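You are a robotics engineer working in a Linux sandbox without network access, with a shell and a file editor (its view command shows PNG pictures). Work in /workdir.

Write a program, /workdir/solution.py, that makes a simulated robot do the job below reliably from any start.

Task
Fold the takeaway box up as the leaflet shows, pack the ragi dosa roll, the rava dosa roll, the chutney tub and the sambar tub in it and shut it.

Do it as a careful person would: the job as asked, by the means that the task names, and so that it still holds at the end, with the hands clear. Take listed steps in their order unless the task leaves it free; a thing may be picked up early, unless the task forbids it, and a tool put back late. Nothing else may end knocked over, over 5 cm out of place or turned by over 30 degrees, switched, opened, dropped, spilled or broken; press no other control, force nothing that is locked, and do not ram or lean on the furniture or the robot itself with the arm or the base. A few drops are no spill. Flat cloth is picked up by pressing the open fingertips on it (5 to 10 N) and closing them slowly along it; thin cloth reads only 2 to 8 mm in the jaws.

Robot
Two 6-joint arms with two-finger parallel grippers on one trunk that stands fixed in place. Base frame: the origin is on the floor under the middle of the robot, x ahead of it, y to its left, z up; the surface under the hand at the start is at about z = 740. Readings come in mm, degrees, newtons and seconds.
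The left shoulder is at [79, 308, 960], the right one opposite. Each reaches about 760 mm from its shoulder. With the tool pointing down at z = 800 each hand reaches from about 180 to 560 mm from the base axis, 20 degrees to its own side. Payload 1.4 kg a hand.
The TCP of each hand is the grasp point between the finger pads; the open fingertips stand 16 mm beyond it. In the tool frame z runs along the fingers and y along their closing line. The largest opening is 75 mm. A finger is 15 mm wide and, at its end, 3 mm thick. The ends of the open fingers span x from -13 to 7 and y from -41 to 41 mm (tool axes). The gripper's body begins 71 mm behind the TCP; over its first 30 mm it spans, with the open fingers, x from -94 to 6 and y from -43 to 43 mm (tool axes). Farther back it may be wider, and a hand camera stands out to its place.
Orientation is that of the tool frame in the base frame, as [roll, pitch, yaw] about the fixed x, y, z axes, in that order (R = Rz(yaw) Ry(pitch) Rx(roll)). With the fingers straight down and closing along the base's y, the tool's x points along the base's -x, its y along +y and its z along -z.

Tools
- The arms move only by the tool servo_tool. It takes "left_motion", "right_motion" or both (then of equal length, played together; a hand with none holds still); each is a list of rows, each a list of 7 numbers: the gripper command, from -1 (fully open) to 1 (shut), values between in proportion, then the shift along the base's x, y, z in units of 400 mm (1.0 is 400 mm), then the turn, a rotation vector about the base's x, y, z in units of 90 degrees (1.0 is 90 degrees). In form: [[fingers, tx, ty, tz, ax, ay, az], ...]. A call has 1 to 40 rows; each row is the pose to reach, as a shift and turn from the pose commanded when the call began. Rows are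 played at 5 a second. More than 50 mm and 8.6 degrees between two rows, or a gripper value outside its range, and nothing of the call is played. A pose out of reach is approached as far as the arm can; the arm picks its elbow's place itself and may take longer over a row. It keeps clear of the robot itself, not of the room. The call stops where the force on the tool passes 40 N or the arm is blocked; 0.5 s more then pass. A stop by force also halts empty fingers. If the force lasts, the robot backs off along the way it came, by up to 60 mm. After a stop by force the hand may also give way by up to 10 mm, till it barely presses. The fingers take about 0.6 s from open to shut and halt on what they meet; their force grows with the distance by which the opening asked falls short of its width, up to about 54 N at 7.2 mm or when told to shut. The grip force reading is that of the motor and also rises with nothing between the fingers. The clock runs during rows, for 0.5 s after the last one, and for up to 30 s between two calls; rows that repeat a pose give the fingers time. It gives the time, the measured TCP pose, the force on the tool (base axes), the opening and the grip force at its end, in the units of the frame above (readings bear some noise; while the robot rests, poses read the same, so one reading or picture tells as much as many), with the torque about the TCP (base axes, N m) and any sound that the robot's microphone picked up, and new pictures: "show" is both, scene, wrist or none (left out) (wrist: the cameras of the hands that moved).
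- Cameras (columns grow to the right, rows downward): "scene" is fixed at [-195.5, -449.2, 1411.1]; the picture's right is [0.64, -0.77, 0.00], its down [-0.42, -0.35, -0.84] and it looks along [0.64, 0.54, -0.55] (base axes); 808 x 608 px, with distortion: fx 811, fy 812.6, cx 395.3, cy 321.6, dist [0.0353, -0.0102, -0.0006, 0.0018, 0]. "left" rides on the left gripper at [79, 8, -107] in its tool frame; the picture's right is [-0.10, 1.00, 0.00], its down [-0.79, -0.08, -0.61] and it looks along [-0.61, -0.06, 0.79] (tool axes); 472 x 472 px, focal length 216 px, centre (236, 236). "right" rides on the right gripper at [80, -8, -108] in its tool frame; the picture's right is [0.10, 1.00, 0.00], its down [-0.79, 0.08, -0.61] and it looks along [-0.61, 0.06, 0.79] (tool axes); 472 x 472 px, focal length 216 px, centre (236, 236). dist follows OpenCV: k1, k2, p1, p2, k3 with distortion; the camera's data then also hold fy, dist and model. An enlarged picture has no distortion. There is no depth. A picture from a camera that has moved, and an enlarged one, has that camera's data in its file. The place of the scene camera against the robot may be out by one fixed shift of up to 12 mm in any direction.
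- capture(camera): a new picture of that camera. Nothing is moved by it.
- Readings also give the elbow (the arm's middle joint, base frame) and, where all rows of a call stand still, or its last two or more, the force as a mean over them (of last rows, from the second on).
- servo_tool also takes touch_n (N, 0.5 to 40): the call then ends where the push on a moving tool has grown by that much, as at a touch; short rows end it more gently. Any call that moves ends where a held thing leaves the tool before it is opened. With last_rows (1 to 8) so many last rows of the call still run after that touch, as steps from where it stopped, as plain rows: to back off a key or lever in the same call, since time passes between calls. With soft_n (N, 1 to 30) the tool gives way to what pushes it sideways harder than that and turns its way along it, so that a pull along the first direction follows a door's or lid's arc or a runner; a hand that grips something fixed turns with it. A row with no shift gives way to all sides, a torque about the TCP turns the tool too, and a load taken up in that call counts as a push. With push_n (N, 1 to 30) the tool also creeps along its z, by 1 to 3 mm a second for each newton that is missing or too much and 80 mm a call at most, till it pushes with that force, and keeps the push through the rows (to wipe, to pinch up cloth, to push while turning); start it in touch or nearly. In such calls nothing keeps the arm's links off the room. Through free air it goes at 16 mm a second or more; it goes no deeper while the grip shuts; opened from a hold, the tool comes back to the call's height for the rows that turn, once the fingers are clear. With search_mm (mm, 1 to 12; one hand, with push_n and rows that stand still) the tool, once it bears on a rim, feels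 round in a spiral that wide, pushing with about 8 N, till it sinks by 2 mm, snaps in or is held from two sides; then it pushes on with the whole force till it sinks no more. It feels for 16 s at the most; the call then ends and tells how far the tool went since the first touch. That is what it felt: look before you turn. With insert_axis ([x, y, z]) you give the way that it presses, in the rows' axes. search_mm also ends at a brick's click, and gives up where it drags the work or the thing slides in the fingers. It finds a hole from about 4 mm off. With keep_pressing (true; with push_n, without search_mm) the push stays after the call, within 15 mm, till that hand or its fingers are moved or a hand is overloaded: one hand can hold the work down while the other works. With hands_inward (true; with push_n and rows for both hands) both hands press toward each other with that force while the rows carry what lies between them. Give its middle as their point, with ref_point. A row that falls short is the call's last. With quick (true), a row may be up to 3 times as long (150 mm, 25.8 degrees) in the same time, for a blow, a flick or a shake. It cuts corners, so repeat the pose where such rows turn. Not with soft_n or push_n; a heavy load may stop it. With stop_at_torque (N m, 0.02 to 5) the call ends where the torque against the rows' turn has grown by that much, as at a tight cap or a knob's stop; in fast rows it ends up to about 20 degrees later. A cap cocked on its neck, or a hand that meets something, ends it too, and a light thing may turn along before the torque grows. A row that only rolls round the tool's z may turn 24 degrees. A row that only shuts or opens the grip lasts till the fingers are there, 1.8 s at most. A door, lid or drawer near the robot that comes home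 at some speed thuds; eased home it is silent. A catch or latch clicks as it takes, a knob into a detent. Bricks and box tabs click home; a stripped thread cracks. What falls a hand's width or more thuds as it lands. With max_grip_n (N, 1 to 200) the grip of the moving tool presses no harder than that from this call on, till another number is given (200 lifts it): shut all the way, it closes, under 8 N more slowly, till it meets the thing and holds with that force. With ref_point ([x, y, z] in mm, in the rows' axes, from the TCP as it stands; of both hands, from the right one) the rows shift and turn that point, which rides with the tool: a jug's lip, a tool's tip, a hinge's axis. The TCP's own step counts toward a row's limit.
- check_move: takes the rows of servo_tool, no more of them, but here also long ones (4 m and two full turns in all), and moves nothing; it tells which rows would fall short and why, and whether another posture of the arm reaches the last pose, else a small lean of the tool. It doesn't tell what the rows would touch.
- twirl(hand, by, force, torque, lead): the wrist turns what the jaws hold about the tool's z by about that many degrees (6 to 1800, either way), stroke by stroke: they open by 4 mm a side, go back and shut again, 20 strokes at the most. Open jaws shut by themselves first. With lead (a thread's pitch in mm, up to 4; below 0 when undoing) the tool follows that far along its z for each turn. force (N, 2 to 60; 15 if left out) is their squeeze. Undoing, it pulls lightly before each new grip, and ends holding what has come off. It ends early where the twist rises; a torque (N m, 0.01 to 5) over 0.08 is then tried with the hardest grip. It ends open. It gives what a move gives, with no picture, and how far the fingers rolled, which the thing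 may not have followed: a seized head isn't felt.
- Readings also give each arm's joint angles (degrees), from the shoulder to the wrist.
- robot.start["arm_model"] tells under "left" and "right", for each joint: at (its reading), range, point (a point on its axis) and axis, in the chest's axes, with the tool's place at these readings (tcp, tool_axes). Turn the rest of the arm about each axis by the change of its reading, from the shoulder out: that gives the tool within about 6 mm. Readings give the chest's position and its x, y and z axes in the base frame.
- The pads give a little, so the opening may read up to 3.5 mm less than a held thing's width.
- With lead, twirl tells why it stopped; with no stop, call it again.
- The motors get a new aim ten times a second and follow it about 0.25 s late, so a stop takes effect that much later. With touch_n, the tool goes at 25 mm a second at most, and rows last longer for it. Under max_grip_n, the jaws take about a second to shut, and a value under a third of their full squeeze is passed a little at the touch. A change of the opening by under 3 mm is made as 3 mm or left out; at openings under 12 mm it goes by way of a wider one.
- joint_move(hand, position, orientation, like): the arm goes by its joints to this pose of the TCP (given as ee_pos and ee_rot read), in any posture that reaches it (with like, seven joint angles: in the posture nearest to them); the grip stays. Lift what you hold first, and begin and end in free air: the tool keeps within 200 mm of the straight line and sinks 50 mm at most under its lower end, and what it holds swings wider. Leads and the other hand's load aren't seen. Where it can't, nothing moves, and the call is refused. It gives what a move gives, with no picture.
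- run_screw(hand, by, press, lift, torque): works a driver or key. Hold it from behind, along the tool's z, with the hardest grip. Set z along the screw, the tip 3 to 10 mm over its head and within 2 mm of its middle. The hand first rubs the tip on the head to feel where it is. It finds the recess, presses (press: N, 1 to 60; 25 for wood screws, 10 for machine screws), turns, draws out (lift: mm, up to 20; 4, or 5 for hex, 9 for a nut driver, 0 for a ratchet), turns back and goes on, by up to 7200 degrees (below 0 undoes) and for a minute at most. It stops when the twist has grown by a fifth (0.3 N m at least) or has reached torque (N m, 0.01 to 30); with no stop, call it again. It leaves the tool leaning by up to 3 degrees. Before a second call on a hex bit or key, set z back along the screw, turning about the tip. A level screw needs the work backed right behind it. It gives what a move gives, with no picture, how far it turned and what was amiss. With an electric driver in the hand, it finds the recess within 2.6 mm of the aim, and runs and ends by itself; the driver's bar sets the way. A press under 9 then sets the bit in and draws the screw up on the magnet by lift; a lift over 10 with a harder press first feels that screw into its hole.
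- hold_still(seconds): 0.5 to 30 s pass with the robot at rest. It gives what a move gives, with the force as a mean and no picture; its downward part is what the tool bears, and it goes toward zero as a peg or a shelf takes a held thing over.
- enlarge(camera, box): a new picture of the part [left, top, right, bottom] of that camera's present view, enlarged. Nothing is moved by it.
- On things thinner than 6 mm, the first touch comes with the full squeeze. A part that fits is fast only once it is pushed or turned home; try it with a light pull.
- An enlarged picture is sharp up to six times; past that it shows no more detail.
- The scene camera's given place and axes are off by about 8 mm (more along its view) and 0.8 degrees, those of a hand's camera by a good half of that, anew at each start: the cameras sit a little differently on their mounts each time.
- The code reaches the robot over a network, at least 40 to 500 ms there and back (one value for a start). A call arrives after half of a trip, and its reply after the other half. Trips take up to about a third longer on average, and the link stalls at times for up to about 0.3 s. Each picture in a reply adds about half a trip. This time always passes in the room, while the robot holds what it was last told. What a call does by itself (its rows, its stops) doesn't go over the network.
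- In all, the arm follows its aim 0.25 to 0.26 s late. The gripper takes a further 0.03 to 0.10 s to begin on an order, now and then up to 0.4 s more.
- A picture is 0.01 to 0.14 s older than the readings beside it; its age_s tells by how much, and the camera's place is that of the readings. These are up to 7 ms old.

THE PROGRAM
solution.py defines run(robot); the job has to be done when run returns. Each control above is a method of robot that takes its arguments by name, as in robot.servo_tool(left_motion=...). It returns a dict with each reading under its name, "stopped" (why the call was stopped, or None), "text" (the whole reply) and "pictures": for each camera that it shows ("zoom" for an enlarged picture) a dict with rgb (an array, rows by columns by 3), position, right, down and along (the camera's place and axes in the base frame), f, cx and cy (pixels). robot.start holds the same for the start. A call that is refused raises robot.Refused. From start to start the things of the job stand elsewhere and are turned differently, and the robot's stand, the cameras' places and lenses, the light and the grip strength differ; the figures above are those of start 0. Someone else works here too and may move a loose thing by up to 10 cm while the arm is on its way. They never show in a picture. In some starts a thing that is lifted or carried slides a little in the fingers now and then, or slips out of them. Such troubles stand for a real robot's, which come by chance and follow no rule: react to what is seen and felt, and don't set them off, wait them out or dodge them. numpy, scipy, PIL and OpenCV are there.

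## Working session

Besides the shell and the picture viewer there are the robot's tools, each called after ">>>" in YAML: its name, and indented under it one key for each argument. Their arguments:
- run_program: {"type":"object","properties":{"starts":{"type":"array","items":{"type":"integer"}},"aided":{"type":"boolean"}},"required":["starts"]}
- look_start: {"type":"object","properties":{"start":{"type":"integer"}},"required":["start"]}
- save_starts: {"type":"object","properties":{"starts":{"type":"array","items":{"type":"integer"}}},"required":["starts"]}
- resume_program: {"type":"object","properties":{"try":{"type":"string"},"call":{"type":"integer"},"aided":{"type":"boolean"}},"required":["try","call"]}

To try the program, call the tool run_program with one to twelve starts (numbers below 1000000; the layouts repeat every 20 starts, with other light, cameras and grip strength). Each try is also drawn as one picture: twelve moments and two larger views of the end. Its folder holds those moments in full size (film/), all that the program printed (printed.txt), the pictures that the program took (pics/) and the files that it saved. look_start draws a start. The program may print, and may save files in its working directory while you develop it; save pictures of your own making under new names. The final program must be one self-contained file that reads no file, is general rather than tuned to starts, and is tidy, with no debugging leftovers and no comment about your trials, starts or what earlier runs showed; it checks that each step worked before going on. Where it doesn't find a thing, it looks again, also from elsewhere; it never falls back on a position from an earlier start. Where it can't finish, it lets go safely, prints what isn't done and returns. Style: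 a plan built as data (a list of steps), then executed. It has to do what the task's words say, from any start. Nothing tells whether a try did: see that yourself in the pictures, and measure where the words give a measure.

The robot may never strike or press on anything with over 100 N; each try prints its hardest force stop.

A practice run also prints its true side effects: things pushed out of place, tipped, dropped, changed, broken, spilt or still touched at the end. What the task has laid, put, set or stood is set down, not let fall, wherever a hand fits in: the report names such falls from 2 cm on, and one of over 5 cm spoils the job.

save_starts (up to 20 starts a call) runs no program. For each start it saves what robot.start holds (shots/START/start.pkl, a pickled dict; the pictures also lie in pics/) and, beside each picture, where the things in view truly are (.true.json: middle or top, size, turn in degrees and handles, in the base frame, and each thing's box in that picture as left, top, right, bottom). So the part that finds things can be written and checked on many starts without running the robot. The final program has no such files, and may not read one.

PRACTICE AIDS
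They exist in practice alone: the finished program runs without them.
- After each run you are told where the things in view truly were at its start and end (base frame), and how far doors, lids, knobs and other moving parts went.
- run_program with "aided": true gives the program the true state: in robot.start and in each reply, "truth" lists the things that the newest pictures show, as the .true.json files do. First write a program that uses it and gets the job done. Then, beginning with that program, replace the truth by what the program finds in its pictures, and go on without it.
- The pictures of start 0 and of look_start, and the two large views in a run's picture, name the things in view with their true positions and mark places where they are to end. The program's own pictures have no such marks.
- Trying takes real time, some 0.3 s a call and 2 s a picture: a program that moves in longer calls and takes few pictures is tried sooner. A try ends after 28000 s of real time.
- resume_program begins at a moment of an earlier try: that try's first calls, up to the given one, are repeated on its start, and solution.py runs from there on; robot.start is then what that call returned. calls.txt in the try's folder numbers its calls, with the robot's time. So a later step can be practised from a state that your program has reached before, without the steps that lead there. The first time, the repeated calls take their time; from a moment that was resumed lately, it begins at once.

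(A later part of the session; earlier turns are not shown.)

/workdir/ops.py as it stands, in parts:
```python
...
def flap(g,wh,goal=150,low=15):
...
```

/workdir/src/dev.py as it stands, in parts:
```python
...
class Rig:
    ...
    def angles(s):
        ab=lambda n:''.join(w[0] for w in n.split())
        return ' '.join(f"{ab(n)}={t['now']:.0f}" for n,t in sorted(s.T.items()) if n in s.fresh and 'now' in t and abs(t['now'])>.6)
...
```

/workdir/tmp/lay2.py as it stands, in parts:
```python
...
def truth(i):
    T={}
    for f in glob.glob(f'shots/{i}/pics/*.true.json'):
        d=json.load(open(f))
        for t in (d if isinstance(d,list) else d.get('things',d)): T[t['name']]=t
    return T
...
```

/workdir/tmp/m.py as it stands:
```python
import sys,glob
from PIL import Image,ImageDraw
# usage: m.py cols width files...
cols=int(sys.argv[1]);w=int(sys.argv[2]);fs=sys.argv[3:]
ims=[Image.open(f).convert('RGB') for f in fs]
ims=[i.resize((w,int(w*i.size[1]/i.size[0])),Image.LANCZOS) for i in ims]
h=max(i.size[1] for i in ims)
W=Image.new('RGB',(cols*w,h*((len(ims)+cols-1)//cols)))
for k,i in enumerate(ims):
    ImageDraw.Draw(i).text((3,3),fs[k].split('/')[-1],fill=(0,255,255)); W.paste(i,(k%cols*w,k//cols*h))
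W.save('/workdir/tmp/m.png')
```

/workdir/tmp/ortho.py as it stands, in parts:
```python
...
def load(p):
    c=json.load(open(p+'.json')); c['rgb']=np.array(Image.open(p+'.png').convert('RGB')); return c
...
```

```bash
cd /workdir; sed -n 208,284p ops.py; ls runs | tail -5; ls runs/051*/ runs/051*/film; cat runs/051*/printed.txt | tail -30
```

```text
def shift(g,h,s,goal,yaw,v=0,a=85):
    o,B=g.box(); y0=g.T['takeaway box']['yaw']; dy=(yaw-y0+180)%360-180; goal=np.array([*goal,740.])
    at=lambda k:o+(goal-o)*k+rot(UP,y0+dy*k)@[s*(91.6+30*cs(a)[0]),v,30]
    R0=max((aim(-UP,c*B[:,1]) for c in (1,-1)),key=lambda R:min(balls(h,at(k)+UP*z,rot(UP,dy*k)@R,30)[2] for k in (0,1) for z in (0,40)))
    g.go('',quiet=True,**{h:joints(g,h,at(0)+UP*50,R0,grip(40))+[(at(0),)]}); g.go('',quiet=True,hold=3,**{h:[(at(0),R0,1)]})
    n=max(2,int(np.linalg.norm(at(1)-at(0))/12),int(abs(dy)/4))
    g.go('',quiet=True,step=12,hold=1,**{h:[(at(k/n)+UP*1,rot(UP,dy*k/n)@R0) for k in range(1,n+1)]})
    g.go('',quiet=True,step=15,hold=1,**{h:[(None,None,grip(30)),(at(1)+UP*3,),(at(1)+UP*50,)]}); home(g,h); print('shifted',g.box()[0][:2],g.T['takeaway box']['yaw'],g.angles())
def ear2(g,s,t,e0,z=27,r=40,goal=161,a=90):
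    U,V,W=frame(g); o=W(0,0); sd='right' if s>0 else 'left'; name=sd+(' back' if t>0 else ' front')+' ear'
    H=W(s*(91.6+z*cs(a)[0]),t*93.2,z); N=-s*U; E=t*V; D=lambda e:E*cs(e)[0]+N*cs(e)[1]
    while e0<80:
        opts=[]
        for wh in ('left','right'):
          for c in (1,-1):
            for es in (e0,e0+12):
              Re=lambda e:aim(-UP,c*D(e)); rr=r+4*c
              m=min(balls(wh,H+D(e0)*rr+UP*h,Re(es),40)[2] for h in (0,40)); ways=[]
              if m<3: continue
              for e in [*range(es,goal,10),goal]:
                b=balls(wh,H+D(e)*rr,Re(e),3)
                if b[2]<4: break
                ways.append((H+D(e)*rr,Re(e),1)); m=min(m,b[2]+10); top=e
              if ways: opts.append((min(m,20)+min(top,155)*.5+10*(np.sign((FOOT[wh]-o)@V)==t)-(es-e0)*.2,m,wh,c,ways,top,H+D(e0)*rr,es))
        _,m,wh,c,ways,top,p0,es=max(opts,key=lambda x:x[0]); hh=other(wh); out=f'{name} {wh} {c} m{m:.0f} {e0}..{top}'
        R0=ways[0][1]; work=[balls(wh,p,R,3) for p,R,_ in ways[::2]]+[balls(wh,p0,R0,40)]
        ho=Hold(g,hh,*pickhold(hh,[W(a*s,b*t,2) for a,b in ((0,-20),(-25,-20),(0,-50),(-30,-50),(-45,-60),(-40,30),(-40,70))],work,-12*UP,wallballs(g)),12); ho.down()
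        g.go('',quiet=True,**{wh:joints(g,wh,p0+UP*45,R0,grip(40))+[(p0,R0)]})
        g.go('',quiet=True,hold=3,**{wh:[ways[0]]}); out+=f" w{g.r[wh+'_width']:.0f}"
        for i in range(0,len(ways),7):
            g.go('',quiet=True,step=12,**{wh:ways[i:i+7]}); out+=f" {g.T[name]['now']:.0f}"
        e0=int(.59*(top-12)); k=max(0,(e0+3-es)//10)
        g.go('',quiet=True,**{wh:ways[:k:-1] or ways[-1:]}); p,R,_=ways[min(k+1,len(ways)-1)]
        g.go('',quiet=True,step=12,hold=2,**{wh:[(p,R,grip(35)),(p+UP*5,),(p+UP*50,)]})
        ho.off(); home(g,wh,hh); print(out,'rest',g.angles(),(g.box()[0]-o)[:2])

def front2(g,wh):
    U,V,W=frame(g); f=Fold(g,wh,W(0,-96.5),V,FW+('right front ear','right side','left side'),[W(a,b,2) for a,b in ((0,20),(0,35),(0,50))],extra=((0,40,35,75,0),(-120,0,8,75,0)),obst=wallballs(g))
    f.land(-121); f.put(-111,0,(3,-1.5),say=False); f.put(f.xz()[0],0,(5,-2.5),say=False); f.put(f.xz()[0],0,(8,-3),say=False)
    for dx,z in ((0,5),(2,14),(4,26),(7,37),(9,46),(10,58),(11,68)): f.put(f.xz()[0]+dx,z,(8-z/35,0))
    f.say(); x,z=f.xz(); f.put(x-8,z,say=False); f.put(-124,30,say=False); f.put(-130,8,w=0,l=35,step=15,say=False); f.put(-106,4,w=0,l=35)
    for x,z in ((-101,14),(-96,27),(-88,40),(-76,48),(-60,45),(-43,39),(-26,41),(-12,44),(-4,48)): f.track(x,z,0,35,lo=(4,-2),hi=(9,3))
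    f.say(); g.shot('right')
    for x,z,w,l in ((-4,64,0,35),(5,82,20,35),(15,83,52,35),(25,78,52,35),(33,68,52,33),(37,57,52,30),(36,45,50,26),(31,35,43,21)): f.track(x,z,w,l,1,lo=(0,-9),hi=(4,1))
    f.say(); g.zoom(f.P(0,40),110); g.shot('right')
    for xi,zi,zo in ((29,34,22),(23,27,22),(16,22.5,22),(8,22,22),(2,22,22)):
        w=np.hypot(xi+1.5,zi-zo); l=np.degrees(np.arctan2(zi-zo,xi+1.5))
        f.put(3,zo,(9,-3 if w>25 else 0),w,l,hold=1); f.out+=f" w{g.r[wh+'_width']:.0f}"
    f.say(); g.zoom(f.P(0,40),110); g.shot('right')
    f.put(-1.5,22,w=9,l=0); f.put(-26,22,w=65,l=0); f.say(); g.shot('right')
def tilt(g,h,s,v,dz=18,sgn=1):
    o,B=g.box(); p=o+B@[s*91.6,v,32]
    R0=max((aim(-UP,c*B[:,1]) for c in (1,-1)),key=lambda R:min(balls(h,p+UP*z,R,30)[2] for z in (0,40)))
    g.go('',quiet=True,**{h:joints(g,h,p+UP*50,R0,grip(40))+[(p,)]}); g.go('',quiet=True,hold=3,**{h:[(p,R0,1)]})
    R1=rot(B[:,0],-2.5*sgn)@R0
    g.go('lift',step=8,hold=1,**{h:[(p+UP*dz,R1)]})
    def back():
        g.go('',quiet=True,step=10,hold=1,**{h:[(p+UP*dz*.6,R1),(None,None,grip(30)),(p+UP*dz,),(p+UP*70,)]})
    return back
class Fold2(Fold):
    def __init__(s,g,wh,H,N,names,poses):
        s.g,s.wh,s.H,s.N,s.names=g,wh,H,N,names; A=np.cross(N,UP); s.z0=0; s.out=''; s.ho=None; s.o=g.box()[0]
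        def work(c):
            s.A=c*A; return [balls(wh,*pressing(wh,s.P(x,z)+s.Y(l)*w/2,s.R(l),N*f),w) for x,z,l,w,f in poses]
        c=max((1,-1),key=lambda c:min(b[2] for b in work(c))); s.wk=work(c); print('margin',round(min(b[2] for b in s.wk)))
    def hold(s,spots,dn,obst):
        s.ho=Hold(s.g,other(s.wh),*pickhold(other(s.wh),spots,s.wk,-dn*UP-s.N*6,obst),dn); s.ho.down()
    def put(s,x,z,f=(0,0),w=75,l=8,k=-1,hold=0,step=8,say=True):
        g=s.g; c=s.P(x,z); F=s.N*f[0]+UP*f[1]
        g.go('',step=step,quiet=True,hold=hold,**{s.wh:[(*pressing(s.wh,c-k*s.Y(l)*w/2,s.R(l),F,c),grip(w))]},**({s.ho.h:[s.ho.way(F)]} if s.ho else {}))
        if say: s.out+=" |%.0f,%.0f F%.0f,%.0f:"%(*s.xz(k),*s.F(k))+'/'.join(f"{g.T[n]['now']:.0f}" for n in s.names)
def front3(g,wh):
    U,V,W=frame(g); f=Fold2(g,wh,W(0,-96.5),V,FW+('right front ear','right side','left side'),((-130,5,50,0,0),(-60,30,50,0,5),(0,45,35,0,9),(0,40,35,75,0),(0,22,0,20,0)))
    g.go('',quiet=True,**{wh:joints(g,wh,f.P(-135,60),f.R(50),1)}); f.put(-135,15,w=0,l=50,step=15,say=False); f.put(-135,-3,w=0,l=50,hold=1); f.z0=f.xz()[1]-2
    f.put(-130,4,w=0,l=50,say=False)
    back=tilt(g,other(wh),1,-30,22); print(g.T['inner wall']['centre'],g.T['front wall']['centre'])
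047_start5
048_start5
049_start5
050_start5
051_start5
runs/051_start5/:
calls.txt
film
film.png
log.pkl
pics
printed.txt
solution.py
v01_.png
v02_.png
v03_.png
v04_.png
v05_.png

runs/051_start5/film:
00_539s.png
01_569s.png
02_569s.png
03_600s.png
04_600s.png
05_632s.png
06_632s.png
07_669s.png
08_669s.png
09_685s.png
10_685s.png
11_696s.png
left back ear right 1 m49 79..161 w2 136 148 rest fw=90 lbe=85 rbe=85 rs=89 wt=88 [ 4. -3.]
margin 6
  !!  590  right(row 15: joint 4 at its end (1 is at the shoulder); short by
 |-196,73 F1,-1:22 a9 b22 |-166,117 F-0,1:25 a18 b25 |-128,151 F1,1:31 a25 b31 |-92,171 F1,1:31 a37 b31 |-53,183 F1,-0:32 a49 b32 |-13,186 F0,0:32 a61 b32 |26,182 F-0,-0:31 a74 b31 |62,170 F1,-2:30 a87 b30 |87,155 F3,-3:39 a91 b39 [-1.  5.]
rest a33 b14 fw=90 iw=92 ls=89 l=14 lf=-1 rfe=90 rs=89 wt=89
[28, 39, 48, 55, 60, 61, 52, 10]
  !!  621  right(row 1: joint 4 at its end (1 is at the shoulder); short by 
  !!  635  right(row 2: joint 4 at its end (1 is at the shoulder); short by 
  !!  640  right(row 5: joint 4 at its end (1 is at the shoulder); short by 
w0 -1(a34 b14 w0) -0(a34 b18 w0) 3(a-1 b52 w0) 118(a-1 b33 w0) 110(a-1 b12 w0) 66(a1 b12 w0) rest fw=90 iw=91 lbe=85 ls=89 lf=66 rbe=86 rfe=90 rs=89 wt=89 a1 b12
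swing [17, 52, 81, 31]
swung [350.   2.] -91.0 a179 b13
1 [74, 106, 102, 72, 49, 45]
1 [28, 72, 72, 51, 45, 43]
gap [215, 211, 192, 148, 92, -26]
  !!  672  right(row 7: joint 4 at its end (1 is at the shoulder); short by 
  !!  696  left (row 15: joint 4 at its end (1 is at the shoulder); short by
w0,0 0/0(a13 b22 w0) 0/0(a13 b22 w0) 0/0(a13 b22 w0) 0/0(a13 b22 w0) rest bw=13 fw=90 lbe=85 lfe=90 ls=89 l=22 rbe=86 wt=88 a13 b22 [350.   2. 740.] -91.0
```

```bash
cd /workdir
cat tmp/lay2.py tmp/ortho.py; python -c "
import json;d=json.load(open('shots/5/pics/000_scene.true.json')) if 0 else None" ; ls shots/5 shots/5/pics; ls tmp
```

```text
import sys,json,glob; sys.path.insert(0,'tmp')
from ortho import *
import pickle
def truth(i):
    T={}
    for f in glob.glob(f'shots/{i}/pics/*.true.json'):
        d=json.load(open(f))
        for t in (d if isinstance(d,list) else d.get('things',d)): T[t['name']]=t
    return T
OUT=np.array([(-89,-210),(89,-210),(93,-153),(143,-153),(145,153),(92,153),(133,204),(133,307),(82,333),(70,377),(-70,377),(-82,333),(-133,307),(-133,204),(-92,153),(-145,153),(-143,-153),(-93,-153)],float)
if __name__=='__main__':
  ims=[]; s=.29; names=set()
  for i in range(20):
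    c=pickle.load(open(f'shots/{i}/start.pkl','rb'))['pictures']['scene']; T=truth(i); names|=set(T)
    Y,X=np.meshgrid(np.arange(700,-700,-1/s),np.arange(900,50,-1/s))
    m=proj(c,np.stack([X,Y,X*0+740],-1)).astype(np.float32)
    im=(cv2.remap(c['rgb'],m[...,0],m[...,1],cv2.INTER_LINEAR)*.8).astype(np.uint8)
    px=lambda P:np.stack([(700-P[...,1])*s,(900-P[...,0])*s],-1).astype(np.int32)
    def poly(t,P,col):
        a=np.radians(t['yaw']); R=np.array([[np.cos(a),-np.sin(a)],[np.sin(a),np.cos(a)]]); cv2.polylines(im,[px(P@R.T+t['centre'][:2])],True,col,1)
    poly(T['takeaway box'],OUT,(255,255,0))
    for n,t in T.items():
        if 'takeaway' in n or 'centre' not in t or 'size' not in t: continue
        poly(t,np.array([[1,1],[1,-1],[-1,-1],[-1,1]])*np.array(t['size'][:2])/2,(0,255,255))
    for y in (300,-300): cv2.circle(im,tuple(map(int,px(np.array([60,y])))),int(535*s),(90,90,255))
    cv2.line(im,(0,int(650*s)),(999,int(650*s)),(90,90,255))
    cv2.putText(im,str(i),(3,20),0,.7,(255,255,255),2); ims.append(im)
  Image.fromarray(np.vstack([np.hstack(ims[r*4:r*4+4]) for r in range(5)])).save('tmp/m.png'); print([n for n in names if 'takeaway' not in n])
import json,numpy as np,cv2
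from PIL import Image
def load(p):
    c=json.load(open(p+'.json')); c['rgb']=np.array(Image.open(p+'.png').convert('RGB')); return c
def proj(c,P):
    d=P-np.array(c['position']); z=d@np.array(c['along'])
    x=d@np.array(c['right'])/z; y=d@np.array(c['down'])/z
    if 'dist' in c:
        k1,k2,p1,p2,k3=c['dist']; r=x*x+y*y; g=1+k1*r+k2*r*r+k3*r**3
        x,y=x*g+2*p1*x*y+p2*(r+2*x*x), y*g+p1*(r+2*y*y)+2*p2*x*y
    return np.stack([c['f']*x+c['cx'],c.get('fy',c['f'])*y+c['cy']],-1)
if __name__=='__main__':
    c=load('runs/002_start17/pics/006_zoom')
    a=np.radians(19.6); ex=np.array([np.cos(a),np.sin(a),0]); ey=np.array([-np.sin(a),np.cos(a),0]); o=np.array([337,-126,743.])
    s=2.6
    V,U=np.meshgrid(np.arange(-240,420,1/s),np.arange(180,-180,-1/s))
    P=o+U[...,None]*ex-0*ey+V[...,None]*ey
    m=proj(c,P).astype(np.float32)
    im=cv2.remap(c['rgb'],m[...,0],m[...,1],cv2.INTER_CUBIC)
    for v in range(-200,420,50): cv2.putText(im,str(v),(int((v+240)*s),15),0,.5,(255,255,255)); cv2.line(im,(int((v+240)*s),0),(int((v+240)*s),30),(255,255,255))
    for u in range(-150,180,50): cv2.putText(im,str(u),(0,int((180-u)*s)),0,.5,(255,255,255)); cv2.line(im,(0,int((180-u)*s)),(30,int((180-u)*s)),(255,255,255))
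    Image.fromarray(im).save('tmp/ortho.png')
shots/5:
pics
start.pkl

shots/5/pics:
000_left.json
000_left.png
000_left.true.json
000_right.json
000_right.png
000_right.true.json
000_scene.json
000_scene.png
000_scene.true.json
AB.pkl
all0.png
all1.png
ang.py
feas.py
fit.py
fitcol.py
fitcol2.py
fitcol3.py
hl.py
lagf.py
lay.py
lay2.py
leaf.png
m.png
m.py
ortho.png
ortho.py
```

```bash
cd /workdir; python tmp/m.py 3 520 runs/051_start5/v03_.png runs/051_start5/v04_.png runs/051_start5/v05_.png runs/051_start5/film/11_696s.png shots/5/pics/*scene.png shots/5/pics/*left.png
```

```text
(no output)
```

View /workdir/tmp/m.png

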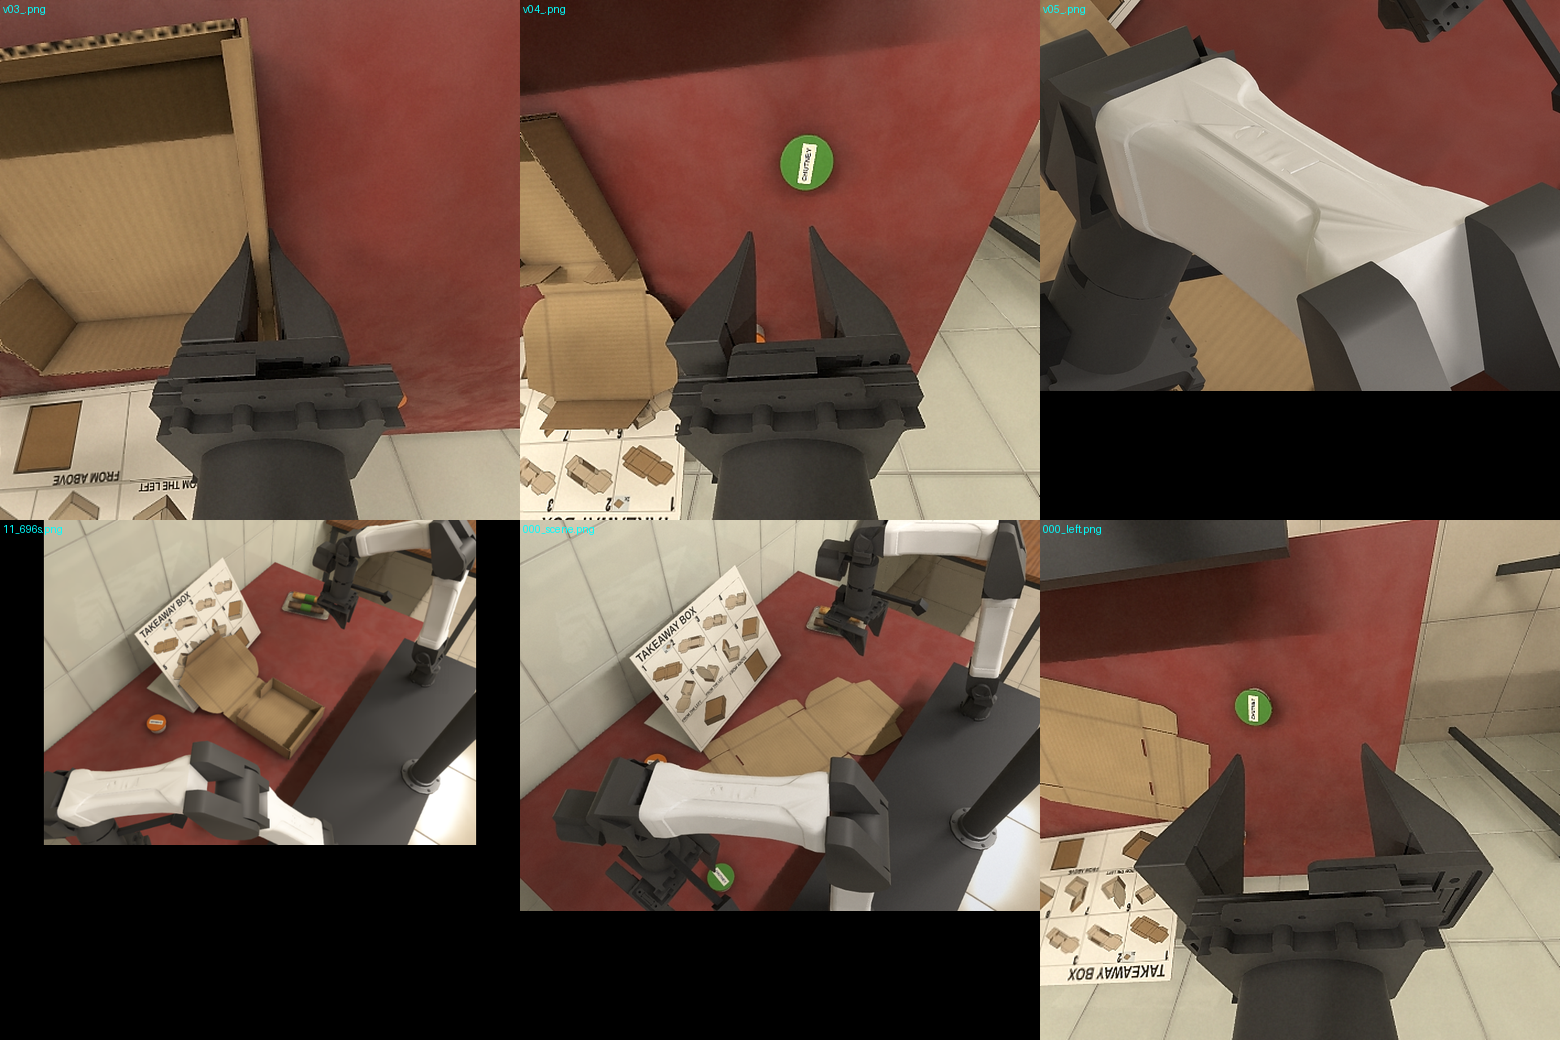

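```bash
cd /workdir; python tmp/lay2.py; python - <<'E'
import sys; sys.path.insert(0,'tmp')
from lay2 import *
T=truth(5)
for n,t in T.items():
    if 'takeaway box ' not in n or 'lid' == n[13:]: print(t)
for i in range(20):
    T=truth(i); f=lambda n:(np.round(T[n]['centre'][:2]).astype(int).tolist()+[round(T[n].get('yaw',0))] if n in T else None)
    print(i,f('takeaway box'),'P',f('steel dosa platter'),'ragi',f('ragi dosa roll'),'C',f('chutney tub'),'S',f('sambar tub'),[(n,f(n)) for n in T if not any(w in n for w in ('takeaway box','dosa','tub'))])
E
```

```text
['rava dosa roll', 'ragi dosa roll', 'sambar tub', 'steel dosa platter', 'chutney tub']
{'name': 'takeaway box', 'centre': [407.0, 28.0, 741.0], 'size': [183.0, 193.0, 3.0], 'yaw': 161.0, 'tilt': 0, 'foot_top_z': [740.0, 743.0], 'box': [0, 170, 106, 257]}
{'name': 'ragi dosa roll', 'centre': [550.0, -489.0, 756.0], 'size': [32.0, 140.0, 25.0], 'yaw': -71.0, 'tilt': 0, 'foot_top_z': [744.0, 769.0]}
{'name': 'rava dosa roll', 'centre': [568.0, -547.0, 756.0], 'size': [32.0, 140.0, 25.0], 'yaw': -74.0, 'tilt': 0, 'foot_top_z': [744.0, 769.0]}
{'name': 'chutney tub', 'centre': [325.0, 354.0, 754.0], 'size': [56.0, 56.0, 28.0], 'yaw': 168.0, 'tilt': 0, 'foot_top_z': [740.0, 768.0], 'box': [177, 153, 210, 187]}
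{'name': 'sambar tub', 'centre': [636.0, 238.0, 754.0], 'size': [56.0, 56.0, 28.0], 'yaw': 30.0, 'tilt': 0, 'foot_top_z': [740.0, 768.0]}
{'name': 'takeaway box lid', 'centre': [328.0, -200.0, 741.0], 'moves': 'turns', 'axis': [-0.94, 0.33, 0.0], 'pivot': [358.0, -114.0, 741.0], 'now': 0.0, 'shut_open': [90.0, 0.0]}
0 [418, 252, 159] P [488, -241, 4] ragi [458, -244, 6] C [290, 537, 5] S [439, 530, 143] []
1 [394, -75, 168] P None ragi [465, -486, -59] C [604, 433, -16] S [348, 245, -173] []
2 [365, -91, 154] P None ragi [380, -554, 34] C [482, 344, -144] S [394, 253, -94] []
3 [340, 75, 151] P [360, -358, -52] ragi [341, -335, -50] C [217, 432, -82] S [522, 582, 162] []
4 [378, 45, 178] P None ragi [562, -424, -138] C [393, 341, -67] S [485, 417, 84] []
5 [407, 28, 161] P None ragi [550, -489, -71] C [325, 354, 168] S [636, 238, 30] []
6 [321, 159, 171] P [350, -296, 114] ragi [362, -323, 116] C [481, 442, -121] S [399, 592, -62] []
7 [327, 103, 169] P None ragi [580, -230, -153] C [352, 462, 136] S [599, 492, 129] []
8 [393, 65, 16] P [463, -382, 10] ragi [433, -387, 12] C [346, 513, -39] S [551, 339, -77] []
9 [339, 168, -162] P [372, -341, 170] ragi [402, -346, 172] C [482, 536, -151] S [568, 475, -89] []
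10 [546, 139, 147] P [595, -307, -108] ragi [604, -279, -106] C [436, 447, -157] S [661, 528, -24] []
11 [310, 31, 177] P None ragi [320, -549, 64] C [353, 330, -159] S [579, 346, 154] []
12 [393, 252, 178] P None ragi [677, -238, -45] C [636, 567, 77] S [352, 560, -38] []
13 [446, 59, 149] P None ragi [572, -518, -151] C [396, 349, 160] S [618, 324, -48] []
14 [349, 89, -172] P [431, -416, -128] ragi [450, -392, -126] C [236, 367, -177] S [341, 463, -121] []
15 [303, 106, -169] P None ragi [453, -520, 41] C [419, 357, 10] S [637, 362, -13] []
16 [391, 134, 169] P None ragi [312, -281, -106] C [237, 361, 75] S [566, 422, -52] []
17 [338, -127, 20] P [358, -492, -21] ragi [330, -481, -19] C [357, 353, 21] S [540, 306, 11] []
18 [391, 151, 148] P [374, -404, -175] ragi [404, -401, -173] C [389, 494, 30] S [557, 357, -9] []
19 [349, 138, 173] P None ragi [309, -444, 100] C [538, 378, 66] S [231, 498, -67] []
```

View /workdir/tmp/m.png

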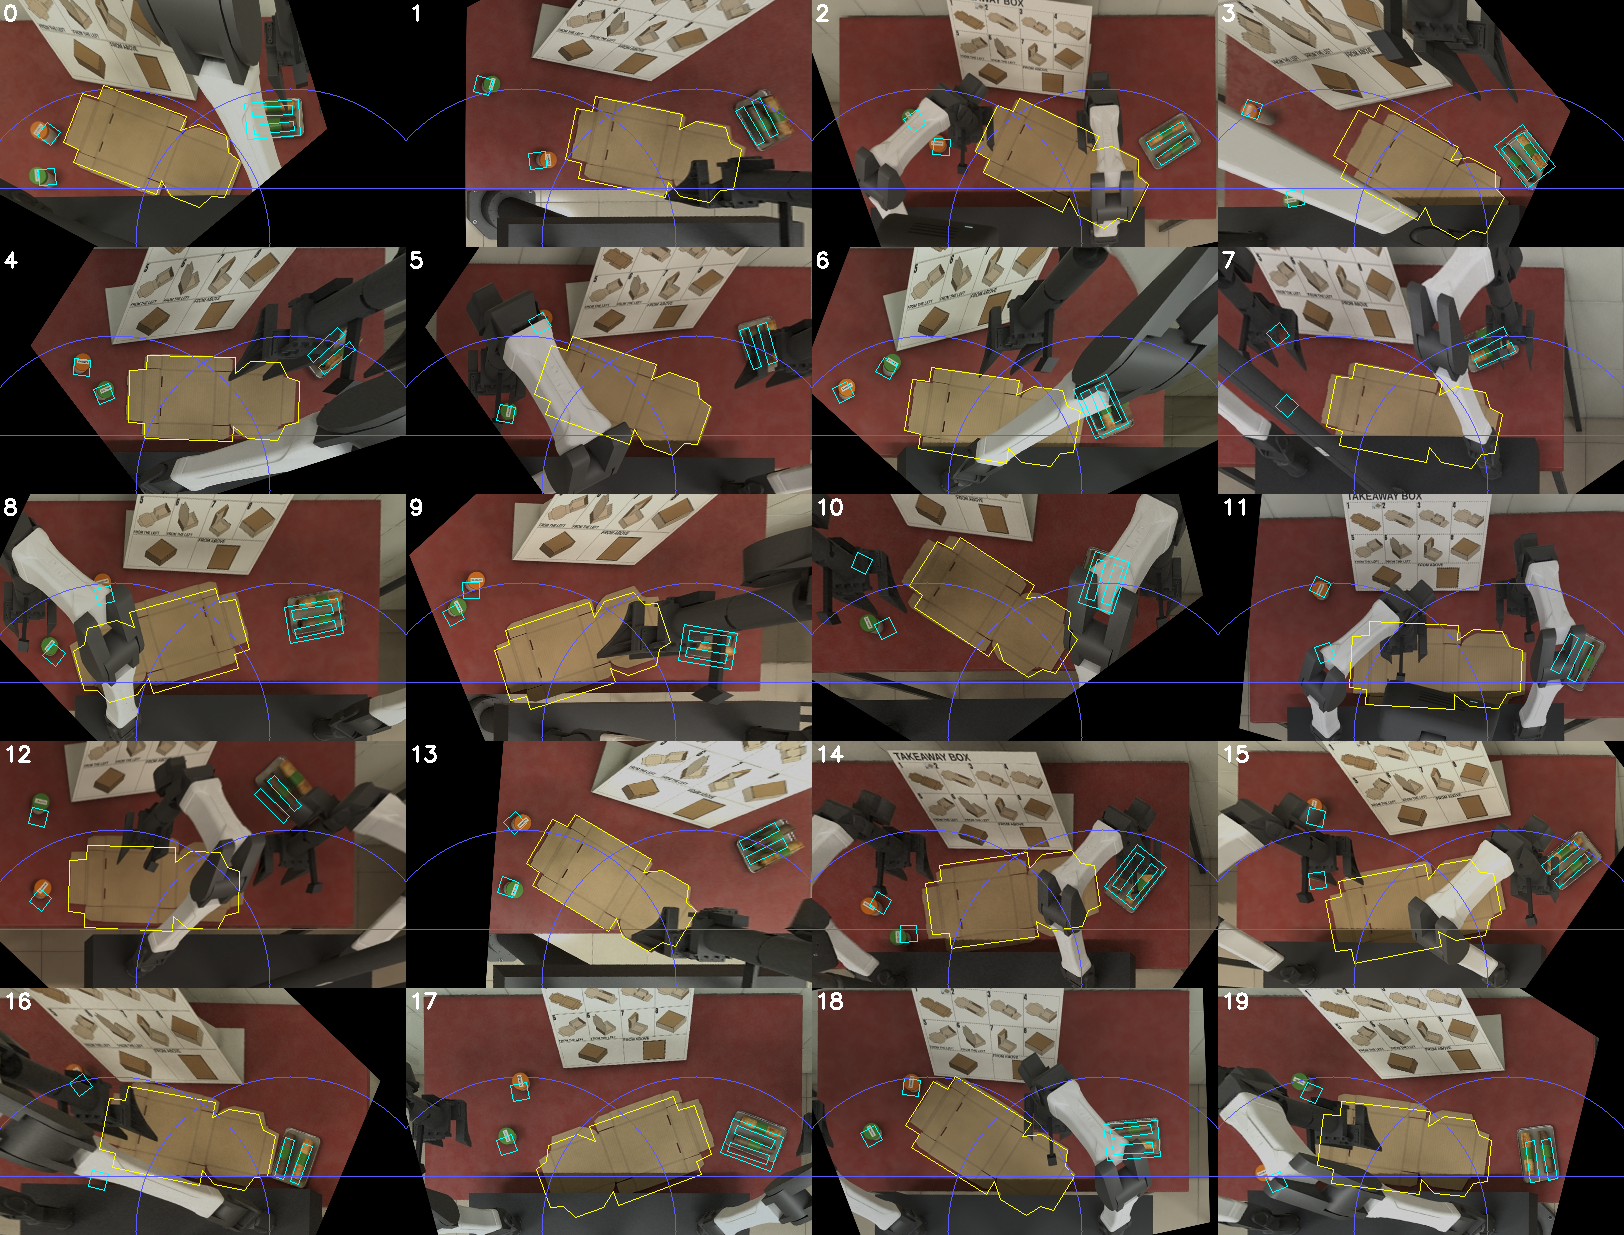

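```bash
cd /workdir; mkdir -p s; cat > s/a_kin.py <<'E'
"""Fold a takeaway box, pack two dosa rolls and two tubs in it, and shut it.

Lengths are in mm, angles in degrees (joint angles in radians), forces in N.
A hand's pose is the point between its fingertips and the tool's axes.
"""
import itertools

import cv2
import numpy as np
from scipy.spatial import cKDTree
from scipy.spatial.transform import Rotation

# ---------------------------------------------------------------- geometry

UP = np.array([0.0, 0.0, 1.0])


def cos(degrees):
    return np.cos(np.radians(degrees))


def sin(degrees):
    return np.sin(np.radians(degrees))


def wrap(degrees):
    return (degrees + 180) % 360 - 180


def dot(a, b):
    return np.sum(a * b, axis=-1)


def norm(v):
    return np.linalg.norm(v, axis=-1)


def unit(v):
    return np.asarray(v, float) / norm(v)[..., None]


def times(k, v):
    return np.asarray(k)[..., None] * v


def mix(a, b, degrees):
    """The direction that lies so many degrees from a toward b."""
    return times(cos(degrees), a) + times(sin(degrees), b)


def heading(degrees):
    return mix(np.array([1.0, 0, 0]), np.array([0, 1.0, 0]), degrees)


def turn(axis, degrees):
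    return Rotation.from_rotvec(times(np.radians(degrees), unit(axis))).as_matrix()


def aim(z, x):
    """Tool axes with the fingers along z and the camera toward x."""
    z, x = np.broadcast_arrays(unit(z), x)
    x = unit(x - times(dot(x, z), z))
    return np.stack([x, np.cross(z, x), z], axis=-1)


# -------------------------------------------------------------------- arms

HANDS = ("left", "right")
OTHER = {"left": "right", "right": "left"}
SHOULDER = {"left": np.array([60.0, 300, 960]), "right": np.array([60.0, -300, 960])}
OFFSET, UPPER_ARM, FOREARM, WRIST, CRANK = 20.0, 264.0, 252.2, 73.9, np.radians(13.8)
HAND = np.array([44.0, 0, 182.4])
TIP = np.array([0, 0, 16.0])
OPEN = 75.0
LIMITS = np.radians([[-110, 110], [-88, 118], [-90, 170], [-88, 88], [-88, 88], [-118, 118]])
STIFFNESS = np.array([280.0, 300, 280, 17, 15, 10])
CHEST = np.array([30.0, 0, 864]), np.array([140.0, 420, 28])

# Balls that cover a hand: x, y, distance behind the tips, radius, and the
# radius that the robot's own collision check keeps free.
FINGER_BALLS = np.array([(0, 2, 6, 6, 8), (-3, 3, 18, 9, 10), (-9, 3, 33, 12, 15), (-22, 6, 60, 17, 24),
                         (-8, 8, 72, 15, 15), (-55, 12, 80, 19, 20)], float)
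BODY_BALLS = np.array([(-20, 20, 104, 25, 28), (-20, -20, 104, 25, 28), (-68, 20, 104, 26, 28),
                       (-68, -20, 104, 26, 28), (-44, 0, 145, 34, 34), (-44, 0, 185, 40, 42),
                       (80, 0, 123, 25, 26), (45, 0, 143, 12, 12), (15, 0, 160, 12, 12)], float)
HAND_BALLS = np.vstack([FINGER_BALLS, FINGER_BALLS * [1, -1, 1, 1, 1], BODY_BALLS])
JAW_SIDE = np.r_[np.ones(len(FINGER_BALLS)), -np.ones(len(FINGER_BALLS)), np.zeros(len(BODY_BALLS))]
ARM_RADII = [40, 54, 40, 40, 40, 50]
RADII, GUARD_RADII = np.r_[HAND_BALLS[:, 3], ARM_RADII], np.r_[HAND_BALLS[:, 4], ARM_RADII]


def inverse(hand, tip, R):
    """Joint angles for these poses, and how much reach is left."""
    d = tip - R @ HAND - SHOULDER[hand]
    azimuth = np.arctan2(d[..., 1], d[..., 0])
    out = heading(np.degrees(azimuth))
    side = np.cross(UP, out)
    z, x = R[..., 2], R[..., 0]
    link = unit(z - times(dot(z, side), side))
    d = d - WRIST * link - OFFSET * out
    span = norm(d)
    rise = np.arctan2(d[..., 2], dot(d, out)) + np.arccos(
        np.clip((UPPER_ARM ** 2 + span ** 2 - FOREARM ** 2) / (2 * UPPER_ARM * span), -1, 1))
    fore = np.arctan2(d[..., 2] - UPPER_ARM * np.sin(rise), dot(d, out) - UPPER_ARM * np.cos(rise))
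    pitch = (fore - np.arctan2(link[..., 2], dot(link, out)) - CRANK + np.pi) % (2 * np.pi) - np.pi
    x0 = np.cross(side, link)
    q = [azimuth, np.pi / 2 - rise, rise - fore + CRANK, pitch, np.arcsin(np.clip(dot(z, side), -1, 1)),
         np.arctan2(dot(np.cross(x0, x), z), dot(x0, x))]
    return np.stack(q, axis=-1), UPPER_ARM + FOREARM - span


def forward(hand, q):
    """Tip, tool axes, and a point on each joint's axis with that axis."""
    q = np.moveaxis(np.degrees(q), -1, 0)
    out = heading(q[0])
    side = np.cross(UP, out)
    fore = 90 - q[1] - q[2] + np.degrees(CRANK)
    link = mix(out, UP, 90 - q[1] - q[2] - q[3])
    shoulder = SHOULDER[hand] + OFFSET * out
    elbow = shoulder + UPPER_ARM * mix(out, UP, 90 - q[1])
    pitch = elbow + FOREARM * mix(out, UP, fore)
    wrist = pitch + WRIST * link
    z, x0 = mix(link, side, q[4]), np.cross(side, link)
    R = aim(z, mix(x0, np.cross(z, x0), q[5]))
    points = np.stack(np.broadcast_arrays(SHOULDER[hand], shoulder, elbow, pitch, wrist, wrist), axis=-2)
    axes = np.stack(np.broadcast_arrays(UP, side, side, side, -x0, z), axis=-2)
    return wrist + R @ HAND, R, points, axes


def levers(hand, q, at):
    """Joint torques (N m) for each newton along x, y and z at a point."""
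    _, _, points, axes = forward(hand, q)
    return np.cross(axes, np.asarray(at)[..., None, :] - points) / 1000


def pressing(hand, tip, R, force, at=None):
    """The pose to command so that the soft arm, held at this pose, pushes with this force."""
    q, _ = inverse(hand, tip, R)
    torque = dot(levers(hand, q, tip if at is None else at), np.asarray(force, float)[..., None, :])
    return forward(hand, q + torque / STIFFNESS)[:2]


def body(hand, tip, R, width):
    """Centres of the balls that cover the arm, and its margin to joint ends, reach and chest."""
    q, reach = inverse(hand, tip, R)
    _, _, points, axes = forward(hand, q)
    local = HAND_BALLS[:, :3] * [1, 1, -1] + times(times(np.asarray(width) / 2, JAW_SIDE), np.array([0, 1, 0]))
    on_hand = np.asarray(tip)[..., None, :] + local @ np.swapaxes(R, -1, -2)
    elbow, pitch = points[..., 2, :], points[..., 3, :]
    on_arm = [points[..., 4, :] + 66 * axes[..., 4, :]] + [pitch + (elbow - pitch) * k / 4 for k in range(5)]
    balls = np.concatenate([on_hand, np.stack(on_arm, axis=-2)], axis=-2)
    joints = 2 * np.degrees(np.minimum(q - LIMITS[:, 0], LIMITS[:, 1] - q)).min(axis=-1)
    chest = (norm(np.maximum(np.abs(balls - CHEST[0]) - CHEST[1], 0)) - GUARD_RADII).min(axis=-1) - 15
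    return balls, np.minimum(np.minimum(joints, reach), chest)


def arm_gap(balls, others):
    """Room between one arm in each of its poses and the other in the worst of its poses."""
    flat, others = balls.reshape(-1, 3), others.reshape(-1, 3)
    squares = dot(flat, flat)[:, None] + dot(others, others) - 2 * flat @ others.T
    gaps = np.sqrt(np.maximum(squares, 0)) - np.resize(GUARD_RADII, len(others))
    return (gaps.min(axis=1).reshape(balls.shape[:-1]) - GUARD_RADII).min(axis=-1) - 12


def clearance(balls, tree, skip_fingertips=False):
    """Room between an arm and a cloud of points."""
    room = tree.query(balls, distance_upper_bound=150)[0].clip(max=150) - RADII
    if skip_fingertips:
        room = room[..., np.r_[HAND_BALLS[:, 2], ARM_RADII] > 25]
    return room.min(axis=-1)

E
cat > s/b_box.py <<'E'

# ----------------------------------------------------------------- the box

# In the box's frame u runs across and v toward the lid, from the middle of the base.
CARD = 3.0
SIDE_U, END_V, EAR_V, WALL = 91.6, 96.5, 93.2, 53.1
LID_V, FLAP_V, WING_U = 149.6, 332.8, 87.0


def panel_table():
    """name: (parent, point on the crease, direction away from the crease, outline), all as it lies flat."""
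    def strip(u0, v0, u1, v1):
        return [(-u0, v0), (u0, v0), (u1, v1), (-u1, v1)]

    table = {
        "base": (None, (0, 0), (0, 1), strip(SIDE_U, -END_V, SIDE_U, END_V)),
        "front wall": ("base", (0, -END_V), (0, -1), strip(93.5, -END_V, 93.5, -149.7)),
        "wall top": ("front wall", (0, -149.7), (0, -1), strip(89.5, -149.7, 89.5, -156.3)),
        "inner wall": ("wall top", (0, -156.3), (0, -1), strip(89.5, -156.3, 86.5, -207.5)),
        "back wall": ("base", (0, END_V), (0, 1), strip(92, END_V, 92, LID_V)),
        "lid": ("back wall", (0, LID_V), (0, 1), strip(WING_U, LID_V, WING_U, FLAP_V)),
        "lid flap": ("lid", (0, FLAP_V), (0, 1), strip(82, FLAP_V, 70, 377)),
    }
    for s, side in SIDES.items():
        table[f"{side} side"] = ("base", (s * SIDE_U, 0), (s, 0),
                                 [(s * SIDE_U, -94), (s * 144.8, -94), (s * 144.8, 94), (s * SIDE_U, 94)])
        wing = [(WING_U, 155), (110, 167), (125, 184), (133, 204), (133, 307), (WING_U, 325)]
        table[f"{side} lid wing"] = ("lid", (s * WING_U, 0), (s, 0), [(s * u, v) for u, v in wing])
        for t, end in ENDS.items():
            ear = [(95, EAR_V), (143, EAR_V), (143, 133), (133, 153), (95, 153)]
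            table[f"{side} {end} ear"] = (f"{side} side", (0, t * EAR_V), (0, t), [(s * u, t * v) for u, v in ear])
    return table


SIDES, ENDS = {1: "right", -1: "left"}, {-1: "front", 1: "back"}
PANELS = panel_table()


def spread(outline, step=10):
    """Points all over a convex outline."""
    outline = np.array(outline, np.float32)
    rim = [np.linspace(a, b, int(norm(b - a) / step) + 1, endpoint=False)
           for a, b in zip(outline, np.roll(outline, -1, axis=0))]
    grid = itertools.product(*(np.arange(lo + step, hi, step) for lo, hi in zip(outline.min(0), outline.max(0))))
    inside = [p for p in grid if cv2.pointPolygonTest(outline, (float(p[0]), float(p[1])), False) > 0]
    return np.vstack(rim + [np.reshape(inside, (-1, 2))])


PANEL_POINTS = {name: spread(panel[3]) for name, panel in PANELS.items()}


class Box:
    """Where the box stands and how far each panel is folded."""

    def __init__(self, x, y, yaw, level, angles=None):
        self.origin, self.yaw = np.array([x, y, level], float), yaw
        self.U, self.V = heading(yaw), heading(yaw + 90)
        self.angles = {**dict.fromkeys(PANELS, 0.0), **(angles or {})}

    def moved(self, x, y, yaw):
        return Box(x, y, yaw, self.origin[2], self.angles)

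    def folded(self, angles):
        return Box(*self.origin[:2], self.yaw, self.origin[2], {**self.angles, **angles})

    def at(self, u, v, z=0.0):
        return self.origin + times(u, self.U) + times(v, self.V) + times(z, UP)

    def frame(self, name):
        """Shift and axes that take a panel's flat (u, v, 0) into the room."""
        parent, crease, away, _ = PANELS[name]
        if parent is None:
            return self.origin + UP * CARD / 2, np.column_stack([self.U, self.V, UP])
        shift, axes = self.frame(parent)
        crease = np.array([*crease, 0.0])
        bent = axes @ turn((away[1], -away[0], 0), self.angles[name])
        return shift + (axes - bent) @ crease, bent

    def on(self, name, flat):
        shift, axes = self.frame(name)
        return shift + np.asarray(flat, float) @ axes[:, :2].T

    def points(self, without=()):
        return np.vstack([self.on(name, PANEL_POINTS[name]) for name in PANELS if name not in without])

E
cat > tmp/core.py <<'E'
exec(open('/workdir/s/a_kin.py').read()+open('/workdir/s/b_box.py').read())
np.set_printoptions(precision=1,suppress=True,linewidth=200)
TRAY={**{f'{s} side':90 for s in('left','right')},**{f'{s} {e} ear':88 for s in('left','right') for e in('front','back')},'front wall':90,'wall top':90,'inner wall':90}
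E
cat > tmp/fa.py <<'E'
exec(open('tmp/core.py').read())
import pickle
print({(tuple(np.round(pickle.load(open(f'shots/{i}/start.pkl','rb'))['chest position'],0))) for i in range(20)})
cc=np.array([0,20,40,60,80,100,120,140,161.])
res=[]
for x in (330,370,410):
 for y in (-60,0,60,120):
  for yaw in (240,255,270,285):
   for a,b in ((45,45),(90,0),(90,15),(90,30),(90,45),(90,60)):
    bx=Box(x,y,yaw,740,{**TRAY,'back wall':a,'lid':b}); s=1 if bx.U[1]>0 else -1
    tree=cKDTree(bx.points([f'{SIDES[s]} lid wing','lid']))
    sh,ax=bx.frame('lid'); e,n=ax[:,1],ax[:,2]; D=mix(s*bx.U,n,cc)
    for psi in (0,15,30):
      for tw in (0,):
        tip=bx.on('lid',(s*87,296))+D*33; R=aim(mix(-e,-D,psi),D)
        B,m=body('left',tip,R,3); c=clearance(B,tree)
        res.append((min(m.min(),30)+min(c.min(),5)*3,x,y,yaw,a,b,psi,m.round(),c.round()))
res.sort(key=lambda r:-r[0])
for r in res[:6]: print(r)
print()
for r in res:
    if r[1:4]==(370,0,270) and r[6]<30: print(r)
E
python tmp/fa.py
```

```text
{(np.float64(0.0), np.float64(-0.0), np.float64(960.0))}
(np.float64(3.706216848607653), 370, -60, 240, 90, 30, 30, array([51., 99., 90., 76., 71., 59., 48., 58., 53.]), array([28., 26., 23., 18., 14.,  9.,  3., -2., -9.]))
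(np.float64(3.706216848607653), 370, 0, 240, 90, 30, 30, array([33., 82., 79., 63., 55., 57., 48., 58., 67.]), array([28., 26., 23., 18., 14.,  9.,  3., -2., -9.]))
(np.float64(3.706216848607653), 410, -60, 240, 90, 30, 30, array([ 46.,  94., 107.,  92.,  86.,  89.,  88.,  97.,  63.]), array([28., 26., 23., 18., 14.,  9.,  3., -2., -9.]))
(np.float64(3.7062168486076317), 410, 60, 255, 90, 30, 30, array([45., 89., 68., 54., 49., 52., 65., 85., 51.]), array([28., 26., 23., 18., 14.,  9.,  3., -2., -9.]))
(np.float64(3.7062168486076175), 410, 0, 255, 90, 30, 30, array([64., 94., 75., 64., 62., 69., 73., 88., 33.]), array([28., 26., 23., 18., 14.,  9.,  3., -2., -9.]))
(np.float64(3.70621684860723), 410, -60, 240, 90, 45, 30, array([46., 76., 58., 48., 44., 40., 51., 68., 65.]), array([28., 26., 23., 18., 14.,  9.,  3., -2., -9.]))

(np.float64(-14.969182933819745), 370, 0, 270, 90, 15, 0, array([57., 56., 55., 55., 55., 56., 57., 58., 32.]), array([ -5., -14., -15.,  -6.,  -3.,  -6., -10., -13., -12.]))
(np.float64(-21.281666843287667), 370, 0, 270, 90, 15, 15, array([ 77.,  89.,  97., 100.,  97.,  88.,  75.,  58.,  15.]), array([  6.,   2.,  -2.,  -5.,  -7.,  -8.,  -6.,  -5., -12.]))
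(np.float64(-22.14110429342307), 370, 0, 270, 90, 30, 0, array([103., 103.,  99.,  75.,  63.,  63.,  75.,  65.,  23.]), array([ -5., -14., -15.,  -6.,  -3.,  -6., -10., -13., -12.]))
(np.float64(-36.08060360986885), 370, 0, 270, 90, 30, 15, array([95., 87., 76., 45., 28., 28., 45., 47.,  0.]), array([  6.,   2.,  -2.,  -5.,  -7.,  -8.,  -6.,  -5., -12.]))
(np.float64(-52.778850678788864), 370, 0, 270, 90, 45, 15, array([ 50.,  43.,  19.,  -4., -16., -16.,  -4.,  19., -16.]), array([  6.,   2.,  -2.,  -5.,  -7.,  -8.,  -6.,  -5., -12.]))
(np.float64(-55.08723682141709), 370, 0, 270, 90, 45, 0, array([ 73.,  62.,  28.,   3., -10., -10.,   3.,  28.,  16.]), array([ -5., -14., -15.,  -6.,  -3.,  -6., -10., -13., -12.]))
(np.float64(-56.918369540326836), 370, 0, 270, 90, 0, 0, array([ -7.,  -9., -11., -12., -11., -10.,  -7.,  -5.,  -2.]), array([ -5., -14., -15.,  -6.,  -3.,  -6., -10., -13., -12.]))
(np.float64(-60.808980704381305), 370, 0, 270, 90, 0, 15, array([ 19.,  35.,  45.,  49.,  46.,  38.,  23.,   4., -24.]), array([  6.,   2.,  -2.,  -5.,  -7.,  -8.,  -6.,  -5., -12.]))
(np.float64(-68.02453341346546), 370, 0, 270, 90, 60, 15, array([ 14.,   2., -16., -26., -27., -27., -26., -16., -32.]), array([  6.,   2.,  -2.,  -5.,  -7.,  -8.,  -6.,  -5., -12.]))
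(np.float64(-69.05229882029082), 370, 0, 270, 45, 45, 15, array([  7.,  28.,  39.,  44.,  42.,  33.,  17., -12., -33.]), array([  6.,   2.,  -2.,  -5.,  -7.,  -8.,  -6.,  -5., -12.]))
(np.float64(-71.75927658593898), 370, 0, 270, 45, 45, 0, array([-26., -26., -26., -26., -26., -26., -26., -26., -27.]), array([ -5., -14., -15.,  -6.,  -3.,  -6., -10., -13., -12.]))
(np.float64(-77.81628481658703), 370, 0, 270, 90, 60, 0, array([ 12.,   3., -14., -27., -33., -33., -27., -14.,   4.]), array([ -5., -14., -15.,  -6.,  -3.,  -6., -10., -13., -12.]))
```

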